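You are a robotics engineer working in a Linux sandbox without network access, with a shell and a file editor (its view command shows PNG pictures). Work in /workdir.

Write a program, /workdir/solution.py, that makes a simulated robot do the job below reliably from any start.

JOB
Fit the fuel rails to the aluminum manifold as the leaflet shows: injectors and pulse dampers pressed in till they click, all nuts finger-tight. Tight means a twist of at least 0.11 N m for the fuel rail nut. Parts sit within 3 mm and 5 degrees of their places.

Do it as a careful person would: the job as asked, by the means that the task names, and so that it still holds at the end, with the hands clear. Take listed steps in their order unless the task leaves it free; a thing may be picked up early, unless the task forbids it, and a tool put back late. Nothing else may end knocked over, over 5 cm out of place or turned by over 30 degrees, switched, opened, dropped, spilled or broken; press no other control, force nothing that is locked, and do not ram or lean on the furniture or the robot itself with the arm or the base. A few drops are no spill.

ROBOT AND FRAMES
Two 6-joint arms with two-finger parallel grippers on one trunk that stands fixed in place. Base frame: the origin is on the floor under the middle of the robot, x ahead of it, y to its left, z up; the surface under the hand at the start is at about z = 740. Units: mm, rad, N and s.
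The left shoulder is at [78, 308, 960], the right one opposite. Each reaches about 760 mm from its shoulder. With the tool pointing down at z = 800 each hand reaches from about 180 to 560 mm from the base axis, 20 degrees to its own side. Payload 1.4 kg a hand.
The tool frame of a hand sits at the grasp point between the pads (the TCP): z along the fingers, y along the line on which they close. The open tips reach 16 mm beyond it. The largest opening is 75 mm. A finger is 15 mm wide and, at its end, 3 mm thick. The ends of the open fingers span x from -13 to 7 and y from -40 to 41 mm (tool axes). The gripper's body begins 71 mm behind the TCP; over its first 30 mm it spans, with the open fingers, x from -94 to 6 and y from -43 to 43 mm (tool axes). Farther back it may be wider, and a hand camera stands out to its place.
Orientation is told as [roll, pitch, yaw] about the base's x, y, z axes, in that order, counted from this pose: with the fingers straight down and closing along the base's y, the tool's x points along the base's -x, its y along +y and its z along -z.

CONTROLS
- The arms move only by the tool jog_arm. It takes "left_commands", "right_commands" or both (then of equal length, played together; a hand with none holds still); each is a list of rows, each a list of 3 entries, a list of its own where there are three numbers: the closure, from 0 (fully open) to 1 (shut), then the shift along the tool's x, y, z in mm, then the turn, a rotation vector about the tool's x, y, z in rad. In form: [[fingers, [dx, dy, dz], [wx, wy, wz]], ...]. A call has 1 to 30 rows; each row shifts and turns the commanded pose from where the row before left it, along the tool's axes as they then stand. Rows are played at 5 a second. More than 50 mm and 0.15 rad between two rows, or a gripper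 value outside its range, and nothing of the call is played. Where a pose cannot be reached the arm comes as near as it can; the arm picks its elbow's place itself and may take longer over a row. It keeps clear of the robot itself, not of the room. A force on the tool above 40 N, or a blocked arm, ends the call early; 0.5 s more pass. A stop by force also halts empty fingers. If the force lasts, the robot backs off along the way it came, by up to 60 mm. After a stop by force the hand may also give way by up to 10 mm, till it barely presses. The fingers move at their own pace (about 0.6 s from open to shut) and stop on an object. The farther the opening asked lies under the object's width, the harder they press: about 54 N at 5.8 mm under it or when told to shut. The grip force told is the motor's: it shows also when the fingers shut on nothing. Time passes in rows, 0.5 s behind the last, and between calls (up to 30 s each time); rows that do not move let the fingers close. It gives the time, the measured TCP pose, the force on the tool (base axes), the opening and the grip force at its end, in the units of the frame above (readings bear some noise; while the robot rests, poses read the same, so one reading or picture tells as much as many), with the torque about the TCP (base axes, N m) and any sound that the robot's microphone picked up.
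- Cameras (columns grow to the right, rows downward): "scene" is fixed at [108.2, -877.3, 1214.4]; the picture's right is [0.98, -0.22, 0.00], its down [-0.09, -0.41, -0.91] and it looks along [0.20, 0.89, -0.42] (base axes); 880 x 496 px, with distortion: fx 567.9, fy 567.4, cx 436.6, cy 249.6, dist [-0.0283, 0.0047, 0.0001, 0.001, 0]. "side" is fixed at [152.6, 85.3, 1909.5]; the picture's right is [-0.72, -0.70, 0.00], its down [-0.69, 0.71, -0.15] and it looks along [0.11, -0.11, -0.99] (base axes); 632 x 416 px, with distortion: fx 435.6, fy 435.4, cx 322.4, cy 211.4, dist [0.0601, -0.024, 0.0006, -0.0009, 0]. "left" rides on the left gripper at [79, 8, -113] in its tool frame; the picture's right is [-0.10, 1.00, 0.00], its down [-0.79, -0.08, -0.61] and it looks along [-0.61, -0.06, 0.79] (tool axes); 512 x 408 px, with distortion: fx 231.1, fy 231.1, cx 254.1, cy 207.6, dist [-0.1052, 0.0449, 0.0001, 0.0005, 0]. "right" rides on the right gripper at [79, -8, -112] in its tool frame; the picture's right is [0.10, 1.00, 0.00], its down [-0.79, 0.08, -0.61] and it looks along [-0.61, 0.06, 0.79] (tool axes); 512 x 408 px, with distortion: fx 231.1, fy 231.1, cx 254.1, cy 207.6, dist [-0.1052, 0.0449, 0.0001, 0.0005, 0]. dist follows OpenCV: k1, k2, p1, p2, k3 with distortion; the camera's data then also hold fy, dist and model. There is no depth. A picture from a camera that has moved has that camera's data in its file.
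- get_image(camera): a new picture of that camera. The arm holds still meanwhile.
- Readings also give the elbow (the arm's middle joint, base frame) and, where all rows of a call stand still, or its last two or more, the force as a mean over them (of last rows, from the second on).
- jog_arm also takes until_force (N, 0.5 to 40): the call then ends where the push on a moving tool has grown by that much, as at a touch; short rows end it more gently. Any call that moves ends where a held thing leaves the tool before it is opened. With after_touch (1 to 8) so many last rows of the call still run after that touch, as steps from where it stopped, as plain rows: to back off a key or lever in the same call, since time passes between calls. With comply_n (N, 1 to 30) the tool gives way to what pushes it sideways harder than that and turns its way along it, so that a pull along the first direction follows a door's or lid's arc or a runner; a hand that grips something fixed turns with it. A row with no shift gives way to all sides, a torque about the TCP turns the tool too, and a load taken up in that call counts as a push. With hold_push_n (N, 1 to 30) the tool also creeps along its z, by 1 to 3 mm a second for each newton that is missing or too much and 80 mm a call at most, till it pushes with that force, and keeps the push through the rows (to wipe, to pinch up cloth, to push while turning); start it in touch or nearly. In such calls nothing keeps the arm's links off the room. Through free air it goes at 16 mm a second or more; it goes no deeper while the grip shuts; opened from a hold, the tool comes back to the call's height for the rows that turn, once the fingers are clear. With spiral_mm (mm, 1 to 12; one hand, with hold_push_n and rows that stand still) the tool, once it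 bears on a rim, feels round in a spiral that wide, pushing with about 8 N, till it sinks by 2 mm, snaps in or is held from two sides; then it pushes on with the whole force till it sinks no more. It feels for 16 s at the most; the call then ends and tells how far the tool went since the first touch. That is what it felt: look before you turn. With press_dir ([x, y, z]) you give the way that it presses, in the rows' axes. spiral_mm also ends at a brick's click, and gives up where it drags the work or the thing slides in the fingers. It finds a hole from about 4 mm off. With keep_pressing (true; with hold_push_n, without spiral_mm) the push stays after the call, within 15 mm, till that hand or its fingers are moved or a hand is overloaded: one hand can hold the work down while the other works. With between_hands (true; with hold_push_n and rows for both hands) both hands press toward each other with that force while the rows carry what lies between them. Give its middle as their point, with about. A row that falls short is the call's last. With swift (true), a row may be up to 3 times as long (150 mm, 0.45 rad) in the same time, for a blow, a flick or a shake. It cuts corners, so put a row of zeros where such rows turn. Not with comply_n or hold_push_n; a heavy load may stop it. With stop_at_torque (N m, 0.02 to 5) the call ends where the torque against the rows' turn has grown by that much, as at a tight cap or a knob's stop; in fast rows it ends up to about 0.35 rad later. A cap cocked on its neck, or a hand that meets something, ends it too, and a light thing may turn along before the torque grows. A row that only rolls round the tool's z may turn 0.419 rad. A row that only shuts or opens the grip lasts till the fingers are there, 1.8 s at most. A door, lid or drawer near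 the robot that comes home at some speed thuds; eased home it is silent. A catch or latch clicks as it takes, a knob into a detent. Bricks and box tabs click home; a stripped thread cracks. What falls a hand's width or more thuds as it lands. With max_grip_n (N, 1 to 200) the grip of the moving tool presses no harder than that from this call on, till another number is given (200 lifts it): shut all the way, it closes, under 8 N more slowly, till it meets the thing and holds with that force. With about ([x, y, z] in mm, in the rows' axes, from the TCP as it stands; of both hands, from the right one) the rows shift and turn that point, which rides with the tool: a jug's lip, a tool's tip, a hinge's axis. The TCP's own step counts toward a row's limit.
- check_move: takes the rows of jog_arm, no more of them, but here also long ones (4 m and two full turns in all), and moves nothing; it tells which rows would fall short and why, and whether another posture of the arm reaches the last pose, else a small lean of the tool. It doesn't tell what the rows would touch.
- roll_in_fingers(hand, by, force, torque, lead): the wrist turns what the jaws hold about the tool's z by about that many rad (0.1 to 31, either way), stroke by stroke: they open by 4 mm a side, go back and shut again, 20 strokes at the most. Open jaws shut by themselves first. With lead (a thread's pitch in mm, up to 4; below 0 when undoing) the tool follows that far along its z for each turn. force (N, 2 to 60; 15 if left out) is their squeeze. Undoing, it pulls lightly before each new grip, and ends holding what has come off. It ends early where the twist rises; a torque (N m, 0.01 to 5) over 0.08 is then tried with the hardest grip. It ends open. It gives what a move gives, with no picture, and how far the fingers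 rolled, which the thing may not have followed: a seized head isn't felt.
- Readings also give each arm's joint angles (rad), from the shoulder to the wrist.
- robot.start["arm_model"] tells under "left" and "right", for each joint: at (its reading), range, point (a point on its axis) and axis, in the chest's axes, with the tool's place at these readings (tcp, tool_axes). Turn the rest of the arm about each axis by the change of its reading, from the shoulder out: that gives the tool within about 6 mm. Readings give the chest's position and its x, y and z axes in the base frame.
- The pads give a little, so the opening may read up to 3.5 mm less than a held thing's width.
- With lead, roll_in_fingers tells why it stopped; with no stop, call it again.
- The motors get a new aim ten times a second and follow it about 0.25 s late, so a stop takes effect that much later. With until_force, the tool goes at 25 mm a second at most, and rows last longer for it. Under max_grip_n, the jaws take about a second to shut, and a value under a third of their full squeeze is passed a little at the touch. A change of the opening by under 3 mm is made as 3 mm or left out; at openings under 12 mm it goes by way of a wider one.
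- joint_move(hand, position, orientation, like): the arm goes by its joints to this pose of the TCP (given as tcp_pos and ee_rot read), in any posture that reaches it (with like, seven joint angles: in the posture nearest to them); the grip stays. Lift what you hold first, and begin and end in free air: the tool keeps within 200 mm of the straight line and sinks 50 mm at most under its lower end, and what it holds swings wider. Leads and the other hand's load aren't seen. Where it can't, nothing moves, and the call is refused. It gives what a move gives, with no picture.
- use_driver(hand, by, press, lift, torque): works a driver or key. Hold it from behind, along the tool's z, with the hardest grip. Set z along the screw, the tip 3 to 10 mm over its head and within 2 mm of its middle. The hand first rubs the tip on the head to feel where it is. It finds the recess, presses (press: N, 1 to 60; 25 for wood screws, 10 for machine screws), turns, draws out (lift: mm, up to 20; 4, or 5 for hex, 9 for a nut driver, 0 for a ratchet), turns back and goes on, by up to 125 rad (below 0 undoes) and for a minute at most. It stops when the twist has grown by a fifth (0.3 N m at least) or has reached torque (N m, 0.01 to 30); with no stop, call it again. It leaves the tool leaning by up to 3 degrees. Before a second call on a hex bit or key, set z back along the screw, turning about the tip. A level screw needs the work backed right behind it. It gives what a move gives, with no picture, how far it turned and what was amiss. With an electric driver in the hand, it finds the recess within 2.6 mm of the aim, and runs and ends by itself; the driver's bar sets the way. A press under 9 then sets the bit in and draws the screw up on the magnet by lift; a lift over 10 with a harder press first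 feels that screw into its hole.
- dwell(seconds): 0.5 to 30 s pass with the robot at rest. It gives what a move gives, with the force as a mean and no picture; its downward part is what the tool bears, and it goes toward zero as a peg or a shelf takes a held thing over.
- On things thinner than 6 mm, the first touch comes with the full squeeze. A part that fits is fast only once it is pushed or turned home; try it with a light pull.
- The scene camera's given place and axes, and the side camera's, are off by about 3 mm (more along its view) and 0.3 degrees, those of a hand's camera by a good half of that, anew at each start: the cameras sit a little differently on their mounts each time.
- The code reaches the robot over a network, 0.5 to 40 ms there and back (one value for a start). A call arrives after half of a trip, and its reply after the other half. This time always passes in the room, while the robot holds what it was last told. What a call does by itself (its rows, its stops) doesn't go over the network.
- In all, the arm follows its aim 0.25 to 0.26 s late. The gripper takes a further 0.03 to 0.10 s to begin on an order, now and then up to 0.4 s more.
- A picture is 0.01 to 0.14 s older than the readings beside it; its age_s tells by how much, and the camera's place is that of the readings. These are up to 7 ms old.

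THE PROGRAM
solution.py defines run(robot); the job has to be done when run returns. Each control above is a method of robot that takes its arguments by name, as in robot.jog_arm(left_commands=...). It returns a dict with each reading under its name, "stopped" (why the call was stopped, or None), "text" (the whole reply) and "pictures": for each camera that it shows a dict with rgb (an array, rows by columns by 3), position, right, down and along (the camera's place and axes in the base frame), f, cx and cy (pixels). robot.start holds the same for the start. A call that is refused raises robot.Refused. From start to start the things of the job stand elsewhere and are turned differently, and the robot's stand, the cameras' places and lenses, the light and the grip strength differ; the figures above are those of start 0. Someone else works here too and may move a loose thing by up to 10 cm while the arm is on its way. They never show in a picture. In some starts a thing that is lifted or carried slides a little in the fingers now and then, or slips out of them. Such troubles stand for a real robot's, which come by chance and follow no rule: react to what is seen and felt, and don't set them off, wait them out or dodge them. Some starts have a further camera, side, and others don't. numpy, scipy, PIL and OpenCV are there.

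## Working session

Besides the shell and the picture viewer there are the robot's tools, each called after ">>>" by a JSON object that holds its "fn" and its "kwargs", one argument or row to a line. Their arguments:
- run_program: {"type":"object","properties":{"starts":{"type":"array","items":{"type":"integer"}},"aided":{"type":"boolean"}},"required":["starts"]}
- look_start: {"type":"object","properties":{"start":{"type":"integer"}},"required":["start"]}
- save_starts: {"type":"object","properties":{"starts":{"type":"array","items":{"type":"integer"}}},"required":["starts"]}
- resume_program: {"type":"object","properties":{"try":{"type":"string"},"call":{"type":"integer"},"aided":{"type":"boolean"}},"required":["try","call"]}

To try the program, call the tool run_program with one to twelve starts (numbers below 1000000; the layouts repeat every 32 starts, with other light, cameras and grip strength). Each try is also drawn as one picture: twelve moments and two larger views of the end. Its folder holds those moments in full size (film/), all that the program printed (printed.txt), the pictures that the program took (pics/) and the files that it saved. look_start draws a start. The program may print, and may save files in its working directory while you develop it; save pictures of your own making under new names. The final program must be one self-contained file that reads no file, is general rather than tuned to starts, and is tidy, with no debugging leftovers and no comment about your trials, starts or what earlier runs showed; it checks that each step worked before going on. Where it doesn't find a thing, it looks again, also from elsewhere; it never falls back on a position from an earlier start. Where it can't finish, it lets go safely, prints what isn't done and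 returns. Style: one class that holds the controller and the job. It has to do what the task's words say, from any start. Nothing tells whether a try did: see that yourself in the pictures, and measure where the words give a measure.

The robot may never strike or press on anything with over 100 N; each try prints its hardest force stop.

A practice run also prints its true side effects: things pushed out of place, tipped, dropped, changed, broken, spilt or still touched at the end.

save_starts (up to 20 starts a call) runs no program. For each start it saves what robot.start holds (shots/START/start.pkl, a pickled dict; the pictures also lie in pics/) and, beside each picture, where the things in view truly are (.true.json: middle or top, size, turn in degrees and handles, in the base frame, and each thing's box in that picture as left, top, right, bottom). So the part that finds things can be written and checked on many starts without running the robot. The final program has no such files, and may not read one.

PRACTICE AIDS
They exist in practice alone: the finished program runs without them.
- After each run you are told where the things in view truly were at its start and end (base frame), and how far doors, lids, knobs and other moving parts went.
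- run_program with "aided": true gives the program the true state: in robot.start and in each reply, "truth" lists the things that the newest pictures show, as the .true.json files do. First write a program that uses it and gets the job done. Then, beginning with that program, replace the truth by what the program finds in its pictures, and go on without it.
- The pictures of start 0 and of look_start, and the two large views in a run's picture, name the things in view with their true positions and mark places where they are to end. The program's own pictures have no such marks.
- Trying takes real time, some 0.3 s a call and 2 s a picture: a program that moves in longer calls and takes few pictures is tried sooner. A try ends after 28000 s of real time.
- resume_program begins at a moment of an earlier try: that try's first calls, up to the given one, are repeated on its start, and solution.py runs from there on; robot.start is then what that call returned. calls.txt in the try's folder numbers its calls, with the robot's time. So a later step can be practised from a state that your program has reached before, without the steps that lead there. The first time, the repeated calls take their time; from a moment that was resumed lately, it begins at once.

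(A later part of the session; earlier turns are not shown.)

```bash
cd /workdir && sed -n 260,603p src/g_job.py
```

```text
                    order.append(before[order[-1]])
                for i, j in zip(order, order[1:]):
                    if not known.setdefault((i, j), (i, j) in known or clear(nodes[i], nodes[j])):
                        break
                else:
                    return np.vstack([leg(nodes[i], nodes[j]) for i, j in zip(order, order[1:])])
            for low, high, spread, count in ((-0.1, 1.1, 0.35, 5), (0, 0, 0.15, 2), (1, 1, 0.15, 2)):
                tries = start + self.random.uniform(low, high, (60, 1)) * (goal - start)
                tries += spread * self.random.normal(-np.eye(6)[1], 1, (60, 6))
                tries = tries[slack(arm, tries) > 0]
                if len(tries):
                    nodes += list(tries[np.argsort(-self.room(arm, tries, scene), kind="stable")[:count]])
        return None

    def travel(self, arm, goal):
        """Goes to joint readings through free air."""
        if slack(arm, goal) < -0.05:
            raise Mishap("out of reach")
        path = next((path for path in (self.route(arm, goal, care) for care in (1, 0.5, 0.2)) if path is not None), None)
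        if path is None:
            log("no route", arm.name, arm.angles, goal, self.room(arm, np.array([arm.angles, goal]), self.scene(arm)))
            raise Mishap("no clear way")
        self.follow(arm, path, rest=2)
        self.learn_lag(arm, path[max(len(path) - 4, 0)])

    def park(self, arm):
        goal = np.array([0.9 * arm.side, -0.1, 0.35, -0.5, 0, 0])
        if np.abs(arm.angles - goal).max() > 0.1:
            self.travel(arm, goal)

    def go(self, arm, goal):
        """Travels to joint readings, with the other arm out of the way."""
        self.park(self.other(arm))
        self.travel(arm, goal)

    def attempt(self, step, *arguments):
        """Does a step and gives whether it worked; after a mishap the hands back off from their work."""
        try:
            step(*arguments)
            return True
        except (Mishap, self.robot.Refused) as mishap:
            log("MISHAP", step.__name__, mishap)
            self.trouble = mishap
        for arm in self.arms:
            way_out, arm.way_out = arm.way_out, None
            if way_out:
                self.attempt(way_out)
        return False

    # ----- Looking -----

    def look(self, arm):
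        """A picture from the hand, placed by what is known of the arm's errors."""
        for _ in range(4):
            view = view_of(self.robot.get_image(camera=arm.name)["pictures"][arm.name])
            drift = view.pose[:3, 3] - (arm.tool @ usual_mount(arm.side))[:3, 3] - arm.bias
            if np.linalg.norm(drift) < 0.7:
                arm.bias += 0.3 * drift
                break
            log("   drift", drift)
            self.play(arm, [arm.command])
        view.arm, view.angles, view.pull = arm, arm.angles, self.pull(arm)
        view.wood = wood_tint(view)
        view.opening = arm.opening
        self.placed(view)
        view.own = [(shape, inverse(view.pose) @ T) for shape, T in
                    hand_scene(self.tool(arm), arm.opening) + self.shapes_of(self.other(arm))]
        keep(view)
        return view

    def placed(self, view):
        view.pose = true_frames(view.arm, view.angles, view.pull)[6] @ true_mount(view.arm)
        return view

    def viewpoints(self, arm, point, distances, count=400, without=(), lowest=SAFE_HEIGHT):
        """Random clear postures in which the hand's camera has the point in plain sight."""
        draw = self.random.uniform
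        T = tool_at((0, 0, 0), heading(point - shoulder(arm.side)) + draw(-1, 1, count), draw(-0.4, 0.9, count),
                    draw(-1.8, 1.8, count))
        T[:, :3, 3] = point - (T[:, :3, :3] @ (arm.mount[:3, 3] + GAZE * draw(*distances, (count, 1)))[..., None])[..., 0]
        angles = readings_for(arm, T)
        able = (slack(arm, angles) > 0.08) & (angles[:, 2] > -0.85) & (T[:, 2, 3] > BENCH + lowest)
        rays = (T[able] @ arm.mount)[:, :3, 3] - point
        angles = angles[able][cast(point, unit(rays), self.scene(without=without))[0] > np.linalg.norm(rays, axis=1)]
        scene = self.scene(arm if self.other(arm).held else None)
        return angles[self.room(arm, angles, scene) > min(arm.doubt + 10, 29)] if len(angles) else angles

    def fixed_views(self, fresh=True):
        """Pictures from the cameras that stand in the room."""
        pictures = {name: picture for name, picture in self.robot.start["pictures"].items() if name not in SIDES}
        if fresh:
            pictures = {name: self.robot.get_image(camera=name)["pictures"][name] for name in pictures}
        views = [view_of(picture) for picture in pictures.values()]
        for view in views:
            view.wood = wood_tint(view)
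        return views

    def find_manifold(self, views):
        """Seeks the manifold all over these pictures; gives whether it was found."""
        prior = stiffness([20, 20, 0.1], [1e-3, 1e-3, 0.1])
        scene = [thing for arm in self.arms for thing in self.shapes_of(arm)] * (self.manifold is not None)
        best = max((fit([view], MANIFOLD, spot_manifold(view), prior, scene, (4, 3, 2, 2)) for view in views),
                   key=lambda found: found.score)
        log("manifold", best.scores, best.pose[:3, 3], heading(best.pose[:3, 0]))
        if best.score > 0.3:
            self.move_manifold(best.pose)
        return best.score > 0.3

    def move_manifold(self, T):
        """Lists the manifold, with all that is fitted to it, at a new pose."""
        for part in self.parts:
            if part.seat:
                part.pose = levelled(T) @ inverse(self.manifold) @ part.pose
        self.manifold = levelled(T)
        self.bench = self.manifold if self.bench is None else self.bench

    def seek_manifold(self):
        """Looks for the manifold with the arms out of the way, then from the hands."""
        for arm in self.arms:
            self.attempt(self.park, arm)
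        if self.find_manifold(self.fixed_views()):
            return
        for arm in self.arms:
            self.go(arm, backward(arm.side, tool_at((380, 80 * arm.side, BENCH + 230), -0.3 * arm.side, 0.1)))
            if self.find_manifold([self.look(arm)]):
                return
            self.park(arm)
        raise Mishap("the manifold isn't seen")

    def fit_mount(self, arm):
        """Finds how the camera sits on its mount from the open fingertips in its picture."""
        view = view_of(self.robot.start["pictures"][arm.name])
        view.pose, view.size = arm.mount, np.array([view.size[0], 262])
        tips = body([solid("robot", apply(T, s.corners)) for shape, T in hand_scene(np.eye(4), arm.opening)[1:]
                     for s in shape.solids])
        prior = pivoted(np.diag(ARM_SPREAD[24:] ** -2.0), arm.mount[:3, 3])
        found = fit([view], tips, np.eye(4), prior, [(PALM, np.eye(4))], reaches=(5, 4, 3, 2, 2))
        log("mount", found.score, difference(inverse(found.pose) @ arm.mount, arm.mount))
        if found.score > 0.4:
            arm.mount = inverse(found.pose) @ arm.mount
            arm.mount_spread = np.r_[0.3, 0.2, 0.3, 0.002, 0.002, 0.002]

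    def sight_manifold(self, view):
        """Fits the manifold in a hand's picture and adds that to the arm's sightings."""
        arm, best = view.arm, None
        for attempt in range(12 if arm.doubt > 10 else 2):
            guess = nudged(self.manifold, np.r_[self.random.normal(0, arm.doubt / 3 * (attempt > 0), 3), 0, 0, 0])
            found = fit([view], MANIFOLD, guess, stiffness(arm.doubt, arm.doubt / 500), most=400,
                        reaches=(20, 14, 10, 8, 5, 3) if arm.doubt > 10 or attempt else (6, 4))
            found = fit([view], MANIFOLD, found.pose, stiffness(20, 0.1), reaches=(3, 2, 2), most=1000)
            best = found if best is None or found.score > best.score else best
            if best.score > 0.55:
                break
        log("sight", arm.name, attempt, round(best.score, 2), round(best.count), difference(best.pose, self.manifold) * [1, 1, 1, 57, 57, 57])
        if best.score < 0.45 or best.count < 80:
            return False
        spread = np.linalg.inv(best.seen + stiffness(20, 0.1)) + np.linalg.inv(stiffness(0.3, 0.001))
        arm.sightings.append(Record(angles=view.angles, pull=view.pull, seen=inverse(view.pose) @ best.pose,
                                    root=np.linalg.cholesky(np.linalg.inv(spread)).T))
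        misses = refine_arm(arm, self.manifold, (0.01, 0.01, 1e-4))
        arm.doubt = max(3.0, 45 / len(arm.sightings) ** 1.3)
        log("   misses", misses)
        return True

    def calibrate(self, arm, count=10):
        """Learns the arm's errors from pictures of the manifold, taken in postures as unlike as can be."""
        taken, views = [], []
        for attempt in range(2 * count):
            if len(arm.sightings) >= count:
                break
            reach = (290, 340) if len(arm.sightings) < 2 else (200, 300)
            options = np.vstack([self.viewpoints(arm, apply(self.manifold, (0, y * arm.side, PORT_TOP + 1)), reach, 150)
                                 for y in (-20, 30, 80)])
            if not len(options):
                continue
            weights = np.array([3, 1.5, 1.5, 1.2, 1.2, 0.5])
            novelty = np.linalg.norm((options[:, None] - np.reshape(taken, (-1, 6))) * weights, axis=2).min(1, initial=9)
            goal = options[np.argmax(novelty - 0.2 * np.abs(options - arm.angles).max(1))]
            taken.append(goal)
            if self.attempt(self.go, arm, goal):
                views.append(self.look(arm))
                self.sight_manifold(views[-1])
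        return [self.placed(view) for view in views]

    def find_leaflet(self, views):
        """Finds the standing leaflet by the foot of its sheet, and keeps the room behind it."""
        ys = np.linspace(-204, 204, 28)
        paper = [(3, y, 14) for y in ys] + [(3 + 0.58 * up, y, 14 + up) for y in (-205, 205) for up in (5, 10, 15, 20)]
        bench = [(-12, y, 0) for y in ys] + [(3 + 0.58 * up, y, 14 + up) for y in (-218, 218) for up in (0, 3, 6, 9)]
        mark, T = climb(contrast(views, "paper", paper, bench), self.manifold[None] @ shift(220, 0, 0), (45, 110, 0.1),
                        2500, (1, 0.15, 0.08, 0.04, 0.02))
        log("leaflet", mark, T[:2, 3], heading(T[:3, 0]))
        if mark > 0.12:
            self.fixtures = [(wedge(218), T)]

    def sweep(self, cells, enough):
        """Yields pictures from the hands till all but enough of these points of the bench have been in plain sight."""
        cells = cells[clearance(cells, self.scene()) > 0]
        for arm in self.arms:
            mine, left = cells[:, 1] * arm.side >= 0, np.ones(len(cells), bool)
            while (mine & left).sum() > enough:
                todo = cells[mine & left]
                aims = todo[self.random.integers(len(todo), size=10)]
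                options = np.vstack([self.viewpoints(arm, aim, (220, 330), 120) for aim in aims])
                if not len(options):
                    break
                gains = well_placed(true_frames(arm, options)[:, 6] @ arm.mount, todo).sum(1)
                gains = gains / (1 + 0.25 * np.abs(options - arm.angles).max(1))
                if gains.max() < 1 or not self.attempt(self.go, arm, options[gains.argmax()]):
                    break
                view = self.look(arm)
                seen = well_placed(view.pose, cells) & shown(view, cells, self.scene())
                log("sweep", arm.name, len(todo), round(gains.max()), (seen & mine & left).sum())
                yield view
                if not (seen & mine & left).any():
                    break
                left &= ~seen
            cells = cells[left]
            self.attempt(self.park, arm)

    def levels_at(self, point, doubt=10.0):
        """The heights of the surfaces on which something may rest near a point."""
        for board, T in self.boards:
            within = (board.half - np.abs(apply(inverse(T), point)[:2])).min()
            if within > -doubt:
                return [BENCH + board.height] + [BENCH] * int(within < doubt)
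        return [BENCH]

    def sockets(self, kind):
        """The poses in which a part of this kind stands in a hole of a board."""
        sunk = {"injector": (RACK, 7.6, COLLAR), "spacer": (TRAY, 8.7, 14.0), "damper": (TRAY, 5.5, 9.9)}
        return [T @ shift(x, y, board.height - sunk[kind.name][2]) for board, T in self.boards for x, y, r in board.holes
                if kind.name in sunk and board is sunk[kind.name][0] and r == sunk[kind.name][1]]

    def identify(self, view, patch, paint, known=()):
        """The fit of a resting part of this paint that best explains a patch, or None."""
        tries = list(known)
        for kind in self.kinds.values():
            if kind.paint == paint and patch.area < 9 * kind.area:
                rests = [resting(kind, rest, level) for rest in kind.rests for level in self.levels_at(patch.spot, 20)]
                if kind.name == "spacer" and BENCH + TRAY.height in self.levels_at(patch.spot, 20):
                    rests += [shift(0, 0, BENCH + TRAY.height - sunk) for sunk in (7, 14)]
                for group, most in [([rest], 2) for rest in rests] if paint == "brass" else [(rests, 4)]:
                    tries += [(kind, T @ spin(2, yaw)) for T in guesses(view, kind, patch, group, most)
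                              for yaw in ((0, 0.35, 0.7) if kind.name == "nut" and abs(T[2, 2]) > 0.9 else (0,))]
                for socket in self.sockets(kind):
                    if np.linalg.norm(project(view, apply(socket, kind.spots.mean(0))) - patch.middle) < 14 * patch.scale:
                        tries += [(kind, T) for T in guesses(view, kind, patch, [socket], 2)]
        return best_rest(view, patch, tries, self.scene(without=self.loose()))

    def notice(self, view, reach=380.0):
        """Adds the parts that a picture shows newly or better than before, and forgets those that it shows gone."""
        mask_known(view, self.scene(without=self.loose()) + self.loads(), self.bench)
        near = np.array([shift(x, y, 0) for x in (-5, 0, 5) for y in (-5, 0, 5)])
        for part in self.loose():
            spots = apply(part.pose, part.kind.spots)
            if well_placed(view.pose, spots).all() and shown(view, spots, self.scene(without=[part]) + self.loads()).all():
                if showing(view, part.kind.paint, project(view, apply_all(near, spots))).mean(1).max() < 0.25:
                    log("gone", part.kind.name, part.pose[:3, 3])
                    self.forget(part)
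                    self.leads.append(spots.mean(0))
        for kind in (self.kinds[name] for name in ("rail", "injector", "nut", "spacer")):
            for patch in patches(view, kind, reach):
                there = [part for part in self.loose() if kind.paint in ("black", part.kind.paint)
                         and touches(view, part, patch)]
                if len(there) > 1 or there and (there[0].kind.paint != kind.paint or there[0].worth > 0.6 * patch.scale):
                    continue
                found = self.identify(view, patch, kind.paint, [(part.kind, part.pose) for part in there])
                if (found and found.merit > (0.35 if kind.paint == "black" else 0.1)
                        and bench_margin(self.bench, apply(found.pose, found.kind.shape.middle)) > 4):
                    self.enter(found, found.merit * found.visible * patch.scale, there)

    def enter(self, found, worth, same):
        """Lists a newly fitted part, unless a better sighting claims its patch or its room."""
        spots = apply(found.pose, found.kind.spots)
        same = same + [part for part in self.loose() if part.kind.paint == found.kind.paint
                       and (clearance(spots, [(part.kind.shape, part.pose)]) < 1).mean() > 0.1]
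        if all(worth > part.worth for part in same):
            part = same[0] if same else Record(seat=None, shunned=[], seen_from=0 * Z)
            self.parts = [other for other in self.parts if not any(other is old for old in same)] + [part]
            part.kind, part.pose, part.merit, part.worth = found.kind, found.pose, found.merit * found.visible, worth

    def loads(self):
        """What the hands hold, as part of a scene."""
        return [(arm.held.kind.shape, self.tool(arm) @ inverse(arm.grasp)) for arm in self.arms if arm.held]

    def look_at(self, part, point, distances, demerit, arms):
        """A near picture of a part by the first of these arms that can take it, from the way with the least demerit."""
        for arm in arms:
            options = self.viewpoints(arm, point, distances, 1200, [part], 45)
            if not arm.held and len(options):
                ways = unit((true_frames(arm, options)[:, 6] @ arm.mount)[:, :3, 3] - point)
                if self.attempt(self.go, arm, options[np.argmin(demerit(ways) + 0.4 * np.abs(options - arm.angles).max(1))]):
                    return self.look(arm)
        return None

    def inspect(self, part):
        """Takes a close look at a loose part from a new side; gives whether it is still listed."""
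        middle, steep = apply(part.pose, part.kind.shape.middle), 0.45 if part.kind.paint == "brass" else 0.78
        view = self.look_at(part, middle, (210, 260) if part.kind.name == "rail" else (150, 200),
                            lambda ways: 6 * np.abs(ways[:, 2] - steep) + 2 * np.maximum(ways @ part.seen_from - 0.5, 0),
                            sorted(self.arms, key=lambda arm: -arm.side * middle[1]))
        if view:
            part.worth, part.seen_from = min(part.worth, 0.15), unit(view.pose[:3, 3] - middle)
            self.notice(view)
        if part.worth <= 0.15:
            self.forget(part)
        return self.listed(part)

    def survey(self):
        """Finds the boards and the loose parts."""
        views = list(self.sweep(bench_cells(self.bench), 12))
        boards = [(board, find_board(views, board, self.manifold)) for board in (RACK, TRAY)]
        self.boards = [(board, T) for board, T in boards if T is not None]
        while views:
            self.notice(views.pop())
        for part in sorted(self.loose(), key=lambda part: part.pose[1, 3]):
            if part.merit < 0.45 and self.listed(part):
                self.inspect(part)
        self.leads = []
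        log("PARTS", *[f"\n  {p.kind.name} {apply(p.pose, p.kind.shape.middle).round()} up {p.pose[2, 2]:.1f} m {p.merit:.2f} w {p.worth:.2f}" for p in self.parts])

    def search(self, kind):
        """Looks for the missing parts of a kind: round the places where things were lost, else all over the bench."""
        cells, leads, self.leads = bench_cells(self.bench), self.leads, []
        regions = [cells[np.linalg.norm(cells[:, :2] - lead[:2], axis=1) < reach] for lead in leads for reach in (50, 140)]
        wanted = sum(seat.part is None for seat in self.seats[kind.name]) if leads else len(self.loose(kind)) + 1
        for region in regions or [cells]:
            if len(self.loose(kind)) < wanted:
                for view in self.sweep(region, len(region) // 150):
                    self.notice(view)
                    if len(self.loose(kind)) >= wanted:
                        break
        self.leads = []

    def listed(self, part):
        return any(part is other for other in self.parts)

    def forget(self, part):
        self.parts = [other for other in self.parts if other is not part]

    def loose(self, kind=None):
        return [part for part in self.parts if part.seat is None and (kind is None or part.kind is kind)
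                and not any(part is arm.held for arm in self.arms)]
```

```bash
cd /workdir && sed -n 1,380p src/h_hand.py
```

```text
    # ----- Handling -----

    def stations(self, part):
        """The sites where a part can be set down to be taken anew."""
        kind, scene = part.kind, self.scene(without=[part])
        cells = bench_cells(self.bench, 15, 10.0)
        room = np.minimum(clearance(cells, scene, 180), bench_margin(self.bench, cells) - 15) - kind.shape.radius
        out = np.linalg.norm(cells[:, None, :2] - [shoulder(side)[:2] for side in SIDES.values()], axis=2)
        merit = np.minimum(room, 45) / 15 - np.abs(out.min(1) - 350) / 80 + 1.5 * (out.max(1) < 560)
        merit += np.minimum(bench_margin(self.bench, cells), 110) / 25
        merit = np.where((room > 16) & (cells[:, 0] > 225), merit, -np.inf)
        sites = []
        for _ in range(3 if kind.name == "rail" else 9):
            if np.isinf(merit.max()):
                break
            spot = cells[merit.argmax()]
            merit[np.linalg.norm(cells - spot, axis=1) < 75] = -np.inf
            for rest, toll in zip(kind.rests, kind.tolls):
                T = resting(kind, rest, BENCH)
                T = shift(*-apply(T, kind.shape.middle)[:2], 0) @ T
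                sites += [site(shift(*spot[:2], 0) @ yaw @ T, toll=toll)
                          for yaw in SPINS[:1 if kind.round and abs(rest[2]) > 0.9 else None:2]]
        for T in self.sockets(kind) if kind.name == "injector" else ():
            if clearance(apply(T, [(0, 0, 30)]), scene, 30)[0] > 10:
                sites += [site(T @ yaw, COLLAR, 1.0, RACK) for yaw in SPINS[::2]]
        return sites

    def depth_of(self, part):
        """How far a loose part has to be lifted to be out of the hole that it stands in."""
        point = apply(part.pose, part.kind.shape.corners)
        point = point[point[:, 2].argmin()]
        return max(max(self.levels_at(point, 0)) - point[2], 0.0)

    def plan(self, part, seat, arm=None, makeshift=False):
        """The cost and the holds that bring a part to a seat, from where it lies or from the hand of an arm."""
        sites = [site(part.pose, self.depth_of(part), shunned=part.shunned),
                 site(self.manifold @ seat.place, seat.depth, anchor=seat, shunned=seat.shunned)]
        scene, more, held = self.scene(without=[part]), [], None
        if arm:
            held = int(arm is self.arms[1])
            more = [Record(tools=[arm.grasp], widths=[arm.opening], demerits=[0.0], plays=[min(PLAY, WIDEST - arm.opening)])]
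        elif makeshift:
            more = makeshift_grasps(self.arms, part, sites[0].depth, scene, self.random)
        cost, holds = plan_moves(self.arms, part.kind, sites, scene, more, held)
        if cost > (5 if arm else 9):
            cost, holds = plan_moves(self.arms, part.kind, sites + self.stations(part), scene, more, held)
        return cost, holds

    def confirm(self, part, view):
        """Refines a resting part's pose from a near picture, and gives the small move that it made."""
        kind, T, scene = part.kind, part.pose, self.scene(without=[part])
        found = fit([view], kind.shape, T, resting_prior(T), scene, (10, 7, 5, 3, 2, 2), most=300)
        merit = found.score * paint_shown(view, kind, found.pose, scene)[1]
        old, new = apply(T, kind.shape.middle), apply(found.pose, kind.shape.middle)
        log("   confirm", kind.name, round(merit, 2), round(found.score, 2), new - old)
        DEBUG.append((view, kind, found))
        if merit < 0.33 and not (self.doubt(part, view) and part.kind is kind and
                                 clearance(apply(part.pose, kind.spots), [(kind.shape, found.pose)]).max() < 1):
            raise Mishap("the part isn't where it was")
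        twist = swing(T[:3, 2], found.pose[:3, 2]) if kind.round else found.pose @ inverse(T)
        yaw = 0 if kind.round and abs(T[2, 2]) > 0.9 else turn_of(twist)[2]
        move = shift(new - old) @ turn(yaw * Z, old)
        part.pose = move @ T
        return move

    def measure_grasp(self, arm, views, doubt=1.0):
        """Finds how the held part sits in the fingers, the first view being the hand's own; gives whether it is seen."""
        kind, tool = arm.held.kind, views[0].pose @ inverse(true_mount(arm))
        T = tool @ inverse(arm.grasp if doubt > 1 else arm.first_grasp)
        spread = np.array([2.5 * doubt, 0.7, 2.5 * doubt, 0.03, 0.1 * doubt, 0.03])
        prior = stiffness(spread[:3], spread[3:], tool[:3, :3])
        own = T[:3, 2] if kind.name == "injector" else T[:3, 0] * (kind.name == "rail")
        turns = np.linalg.inv(prior[3:, 3:]) + np.outer(own, own) * (0.1 * doubt) ** 2
        prior[3:, 3:] = np.linalg.inv(turns)
        prior, best = pivoted(prior, tool[:3, 3] - T[:3, 3]), None
        for attempt in range(8):
            step = self.random.normal(0, 1.5 * spread) * (attempt > 0)
            guess = tool @ shift(step[:3]) @ turn(step[3:]) @ inverse(arm.grasp)
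            found = fit(views, kind.shape, guess, prior, self.scene(), (8, 5, 3, 2, 2), mean=T, most=300)
            best = found if best is None or found.score > best.score else best
            if best.score > 0.55:
                break
        change = inverse(arm.grasp) @ inverse(best.pose) @ tool
        log("   grasp", attempt, round(best.score, 2), round(best.count), change[:3, 3], turn_of(change) * 57)
        DEBUG.append((views[-1], kind, best))
        seen = best.score > 0.3 or best.score > 0.15 and np.linalg.norm(difference(best.pose, T) * [1, 1, 1, 30, 30, 30]) < 2
        if seen:
            arm.grasp = inverse(best.pose) @ tool
            if np.linalg.norm(difference(best.pose, T) * [1, 1, 1, 50, 50, 50]) > 3:
                arm.first_grasp = arm.grasp
        return seen

    def face(self, part, hold):
        """Brings the hand before a part that it is to take, as far open as there is room for; gives the picture from there."""
        arm, scene = hold.arm, self.scene(without=[part])
        angles = readings_for(arm, hold.pose @ hold.grasp @ np.array([shift(0, 0, -back) for back in (0, 15, STAND_OFF)]))
        plays = [play for play in (18, 15, 12, hold.play) if hold.play <= play <= max(WIDEST - hold.width, hold.play)]
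        rooms = [room_for(arm, angles, scene, hold.width + play, horizon=4).min() for play in plays]
        hold.play = next(play for play, room in zip(plays, rooms) if not room < rooms[-1] - 0.2)
        arm.closure = max(1 - (hold.width + hold.play) / WIDEST, 0.0)
        self.go(arm, angles[-1])
        return self.look(arm)

    def close_on(self, part, hold, target):
        """Comes in to the target and shuts the fingers on the part."""
        arm, way = hold.arm, target[:3, 2]
        arm.way_out = lambda: self.let_go(hold)
        self.glide(arm, self.settle(arm, target @ shift(0, 0, 7 - STAND_OFF), -7 * way, 1.5) @ target, speed=0.25)
        if np.linalg.norm((inverse(target) @ self.tool(arm))[:3, 3] * [1, 0.7, 0.5]) > 1.2:
            self.settle(arm, target, -8 * way, 1.1, tries=2)
        miss, part.worth = (inverse(target) @ self.tool(arm))[:3, 3], 0.1
        if miss[2] < -6:
            log("   blocked", miss)
            raise Mishap("the fingers don't get round the part")
        self.grip(arm, 0, max_grip_n=14 if part.kind.name == "nut" else 200)
        log("   shut", round(arm.opening, 1), round(hold.width, 1), round(hold.play), miss)
        if not -5 < arm.opening - hold.width < 2.5:
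            raise Mishap("the fingers didn't meet the part as they should")
        arm.held, arm.grasp, part.worth = part, hold.grasp @ shift(miss[0], 0, miss[2]), 0.5

    def take(self, part, hold):
        """Picks a part up as planned."""
        arm, target = hold.arm, hold.pose @ hold.grasp
        part.shunned.append((arm, target))
        view = self.face(part, hold)
        if shown(view, apply(part.pose, part.kind.spots), self.scene(without=[part])).mean() > 0.2:
            target = self.confirm(part, view) @ target
        self.close_on(part, hold, target)
        arm.source, arm.taken_at, arm.first_grasp, arm.tries, arm.way_out = hold, self.tool(arm), arm.grasp, 0, None
        self.glide(arm, shift(0, 0, hold.site.depth + HOVER) @ self.tool(arm))
        if part.kind.name == "nut":
            self.grip(arm, 0, max_grip_n=200)
        self.measure_grasp(arm, [self.look(arm)])

    def doubt(self, part, view):
        """Gives whether a picture shows a listed part anew; if it doesn't, the part has to be looked for."""
        part.worth = 0.1
        self.notice(view)
        shown_anew = part.worth > 0.1
        if not shown_anew and self.listed(part) and not self.inspect(part):
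            self.leads.append(apply(part.pose, part.kind.shape.middle))
        return shown_anew

    def let_go(self, hold):
        """Opens the fingers and draws them back."""
        arm, tool = hold.arm, self.tool(hold.arm)
        if arm.held:
            arm.held.pose, arm.held = tool @ inverse(arm.grasp), None
        arm.way_out = None
        self.grip(arm, hold.width + hold.play)
        self.glide(arm, tool @ shift(0, 0, -STAND_OFF))

    def put_back(self, arm):
        """Returns the held part to where it was taken."""
        part, hold = arm.held, arm.source
        self.go(arm, readings_for(arm, shift(0, 0, hold.site.depth + HOVER) @ arm.taken_at))
        self.settle(arm, shift(0, 0, hold.site.depth + 3) @ arm.taken_at, 6 * Z)
        self.glide(arm, arm.taken_at, speed=0.15)
        self.let_go(hold)
        self.doubt(part, self.look(arm))

    def lose(self, arm):
        """Notes that a part has left the fingers: it may be in the seat under it, else it has to be looked for."""
        part, arm.held = arm.held, None
        part.pose = self.tool(arm) @ inverse(arm.grasp)
        for seat in self.seats[part.kind.name]:
            if not (part.seat or seat.part) and np.hypot(*(self.manifold @ seat.place - part.pose)[:2, 3]) < 15:
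                self.occupy(seat, part)
        if not part.seat:
            self.leads.append(apply(part.pose, part.kind.shape.middle))
            self.forget(part)

    def anchor_seen(self, view, anchor):
        """How the picture shows the manifold or the board that a site belongs to moved from its listed pose."""
        if anchor is None:
            return np.eye(4)
        shape, T = next(((board.shape, T) for board, T in self.boards if board is anchor), (MANIFOLD, self.manifold))
        scene = [thing for thing in self.scene() if thing[0] is not shape] + self.loads()
        tilt = 0.01 if shape is MANIFOLD else 0.003
        found = fit([view], shape, T, stiffness([4, 4, 2], [tilt, tilt, 0.01]), scene, (8, 5, 3, 2, 2), most=900)
        if found.score < 0.45:
            wider = fit([view], shape, T, stiffness([15, 15, 2], [tilt, tilt, 0.06]), scene, (24, 16, 10, 6, 4, 3, 2, 2))
            found = max(found, wider, key=lambda found: found.score)
        log("   anchor", round(found.score, 2), round(found.count), difference(found.pose, T) * [1, 1, 1, 57, 57, 57])
        DEBUG.append((view, Record(shape=shape, name="anchor"), found))
        if found.score < (0.35 if shape is MANIFOLD else 0.2):
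            if found.count < 25:
                return np.eye(4)
            self.remedy = self.seek_manifold if shape is MANIFOLD else self.survey
            raise Mishap("the place for the part isn't where it was")
        if found.score > 0.45 and np.linalg.norm(difference(found.pose, T) * [1, 1, 0, 0, 0, 120]) > 6:
            if shape is MANIFOLD:
                self.move_manifold(found.pose)
            self.boards = [(board, levelled(found.pose) if board is anchor else U) for board, U in self.boards]
            raise Mishap("the place for the part has moved")
        return found.pose @ inverse(T)

    def look_aside(self, arm):
        """A picture of what an arm holds by the other hand, across the first one's line of sight; or None."""
        other, kind, tool = self.other(arm), arm.held.kind, self.tool(arm)
        T = tool @ inverse(arm.grasp)
        options = self.viewpoints(other, T[:3, 3], (170, 260), 2500, lowest=60)[:150]
        if not len(options):
            return None
        eyes, spots = (true_frames(other, options)[:, 6] @ other.mount)[:, :3, 3], apply(T, kind.spots[:30])
        scene = self.scene() + self.shapes_of(arm)
        shares = [(cast(eye, unit(spots - eye), scene)[0] > np.linalg.norm(spots - eye, axis=1)).mean() for eye in eyes]
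        across = np.cross(unit(eyes - T[:3, 3]), unit((tool @ arm.mount - T)[:3, 3]))
        merits = np.linalg.norm(across, axis=1) * np.sqrt(shares) / np.linalg.norm(eyes - T[:3, 3], axis=1)
        view = self.look(other) if self.attempt(self.travel, other, options[merits.argmax()]) else None
        log("   aside", len(options), unit(eyes[merits.argmax()] - T[:3, 3]), round(merits.max() * 200, 2), round(shares[merits.argmax()], 2))
        self.park(other)
        return view

    def sight(self, hold):
        """Measures the held part and its site in one picture; gives the pose that the part is to take.

        A picture tells least along its line of sight. Where that matters, the other hand takes a second one.
        """
        arm, anchor = hold.arm, hold.site.anchor
        view = self.look(arm)
        move = self.anchor_seen(view, anchor)
        if not (self.measure_grasp(arm, [view]) or self.measure_grasp(arm, [view], 2.5)):
            raise Mishap("the part isn't seen in the fingers")
        hold.blind = unit((self.tool(arm) @ inverse(arm.grasp) - view.pose)[:3, 3])
        HOOK[1](self, hold, move, [view])
        if hold.site.depth and (arm.tries > 1 or arm.held.kind.name == "nut" and hold.blind[2] > -0.6):
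            aside = self.look_aside(arm)
            if aside:
                aside.pose = move @ inverse(self.anchor_seen(aside, anchor)) @ aside.pose
                aside.own = aside.own[:3] + [(shape, inverse(aside.pose) @ T) for shape, T in self.shapes_of(arm)]
                if self.measure_grasp(arm, [view, aside], 1.6):
                    hold.blind = 0.01 * hold.blind
                HOOK[1](self, hold, move, [view, aside])
        return move @ hold.pose

    def offset(self, arm, place):
        """How far the held part's foot stands from a place."""
        return (self.tool(arm) @ inverse(arm.grasp) - place)[:3, 3]

    def rise(self, arm, place, height):
        """Lifts the hand straight up till its part would be so high over a place."""
        self.glide(arm, shift(0, 0, max(height - self.offset(arm, place)[2], 1)) @ self.tool(arm))

    def withdraw(self, hold, place):
        """Lifts the held part off its site after a mishap; one that sticks there is let go."""
        arm, depth = hold.arm, hold.site.depth
        for _ in range(2):
            if arm.held and self.attempt(self.rise, arm, place, depth + HOVER) and self.offset(arm, place)[2] > depth + 3:
                return
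        if arm.held:
            self.lose(arm)
        self.let_go(hold)

    def hover(self, hold):
        """Carries the held part to just above its site, and gives the pose that it is to take there."""
        arm = hold.arm
        self.go(arm, readings_for(arm, shift(0, 0, hold.site.depth + HOVER) @ hold.pose @ arm.grasp))
        place = self.sight(hold)
        angles = readings_for(arm, place @ arm.grasp)
        if slack(arm, angles) < -0.02 or room_for(arm, angles, self.scene(), arm.opening) < -3:
            log("   askew", slack(arm, angles))
            raise Mishap("the part sits too far askew in the fingers")
        arm.way_out = lambda: self.withdraw(hold, place)
        return place

    def seek(self, hold, place, low, is_in, reach, tries):
        """Sets the held part on the mouth of its site, each time where that most likely is, till it is found in.

        It is let down to the height low. Reach is how near it has to come.
        """
        arm, depth, touches, errors = hold.arm, hold.site.depth, [], [0 * Z]
        sight = hold.blind
        for _ in range(tries):
            step = likeliest(sight, touches, reach, 0.7 + 0.2 * arm.tries) - np.clip(np.mean(errors, axis=0), -3, 3)
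            aim = shift(step) @ place @ arm.grasp
            aim = self.settle(arm, shift(0, 0, depth + 3) @ aim, 6 * Z, 0.7, inverse(arm.grasp)[:3, 3]) @ aim
            for _ in range(2):
                self.glide(arm, shift(0, 0, low) @ aim, speed=0.1)
                if self.offset(arm, place)[2] < depth + 2:
                    break
            touches.append(self.offset(arm, place) * [1, 1, 0])
            errors.append(touches[-1] - step)
            A = np.array([unit(sight * [1, 1, 0]), np.cross(Z, unit(sight * [1, 1, 0])), Z])
            log("   peck", len(touches), round(sight[2], 2), A @ step, A @ self.offset(arm, place) - depth * Z, arm.force)
            if is_in(aim):
                log("   IN", arm.held.kind.name, len(touches), A @ self.offset(arm, place) - depth * Z)
                return
            self.rise(arm, place, depth + 7)
        raise Mishap("the part doesn't go into its place")

    def wriggle(self, arm, goal, down, aside):
        """Bears down on the held part and urges it round in a circle, so that its chamfers can guide it.

        A rail is also rocked about the line of its tabs.
        """
        foot, ways = inverse(arm.grasp)[:3, 3], np.vstack([np.zeros(3), SPINS[::3, :3, 0], SPINS[:6:3, :3, 0], np.zeros((2, 3))])
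        rock = 0.05 * ways[:, 1] * (arm.held.kind.name == "rail")
        goals = [goal @ inverse(arm.grasp) @ turn(angle * X, np.array([0, -24, 29.6])) @ arm.grasp for angle in rock]
        self.bear(arm, goals, aside * ways - down * Z, foot)

    def lower(self, hold, place, bottom=-1.5):
        """Feels the held part into the mouth of its site and lets it down as far as it goes freely."""
        arm, depth = hold.arm, hold.site.depth
        inside = depth - (6.5 if arm.held.kind.name == "rail" else 3.5 if arm.held.kind.name == "damper" else 5)

        def is_in(aim):
            if inside - 0.5 < self.offset(arm, place)[2] < depth - 1.5:
                self.glide(arm, shift(0, 0, inside - 6.5) @ aim, speed=0.1)
                log("      deeper", self.offset(arm, place) - depth * Z, arm.force)
            for aside in (2.5, 4.0) if arm.held.kind.name != "injector" else ():
                if self.offset(arm, place)[2] > inside - 0.5 and np.hypot(*self.offset(arm, place)[:2]) < 4:
                    self.wriggle(arm, shift(0, 0, depth - 3) @ aim, 5, aside)
                    log("      wriggle", self.offset(arm, place) - depth * Z, arm.force)
            off = self.offset(arm, place)
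            return off[2] < inside and np.hypot(*off[:2]) < 6

        if depth:
            self.seek(hold, place, inside - 3, is_in, 1.6, 3 + 2 * arm.tries)
        here = self.tool(arm) if depth else place @ arm.grasp
        for height in (24, 11, bottom) if depth > 30 else (bottom,):
            self.glide(arm, shift(0, 0, height + (place @ arm.grasp - here)[2, 3]) @ here, speed=0.15)
            if self.offset(arm, place)[2] > height + 4:
                break
        log("   down", difference(self.tool(arm) @ inverse(arm.grasp), place) * [1, 1, 1, 57, 57, 57], arm.force)

    def press(self, arm, place, most):
        """Pushes the held part down, harder and harder till it clicks, and eases off; gives how high it stayed."""
        here, foot, clicks = self.tool(arm), inverse(arm.grasp)[:3, 3], self.clicks
        for low in np.arange(0, most, 8.0):
            self.bear(arm, [here] * 4, np.outer(low + np.array([3, 6, 8, 8]), -Z), foot)
            height = self.offset(arm, place)[2]
            log("   press", low + 8, round(height, 1), difference(self.tool(arm), here) * [1, 1, 1, 57, 57, 57], arm.force)
            if self.clicks > clicks:
                break
        self.bear(arm, [here] * 4, np.outer([0.6 * low, 0.3 * low, 1, 1], -Z), foot)
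        return height

    def holds_fast(self, arm):
        """Whether the held part withstands a light pull."""
        here, foot = self.tool(arm), inverse(arm.grasp)[:3, 3]
        self.bear(arm, [here] * 5, np.outer([2, 4, 6, 6, 6], Z), foot)
        risen = (self.tool(arm) - here)[2, 3]
        self.glide(arm, here, speed=0.15)
        log("   pull", risen)
        return risen < 4.5

    def click_in(self, arm, place):
        """Presses the held injector or damper in till it clicks."""
        clicks = self.clicks
        try:
            self.press(arm, place, 32)
        except Mishap:
            if not arm.held:
                raise
        if self.clicks == clicks and not (self.offset(arm, place)[2] < 3 and self.holds_fast(arm)):
            raise Mishap("the part doesn't click")

    def push_rail_down(self, arm, place):
        """Presses the cups of the held rail onto the injectors."""
        for allowed in (-0.5, 1.5, 3.0):
            if self.press(arm, place, 16) < allowed:
                return
            self.wriggle(arm, self.tool(arm), 9, 4)
            log("      wriggle", self.offset(arm, place), arm.force)
        raise Mishap("the rail doesn't sit on the injectors")

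    def screw(self, arm, angle):
        """Turns the held nut clockwise about its axis, bearing down on it."""
        here = self.tool(arm)
        centre = apply(here @ inverse(arm.grasp), 0 * Z)
        self.glide(arm, *[turn(-yaw * Z, centre) @ here for yaw in np.linspace(0, angle, 8)[1:]], speed=0.6, push=4.0)

    def start_nut(self, hold):
        """Sets a nut on the tip of its stud and turns it till the thread has caught it."""
        arm, place, depth = hold.arm, self.manifold @ hold.site.anchor.place, hold.site.depth
        start, width, _ = self.stroke_of(arm, place, arm.grasp, self.scene())
        log("RANGE", np.degrees([start, width]))
        if width < 0.5:
```

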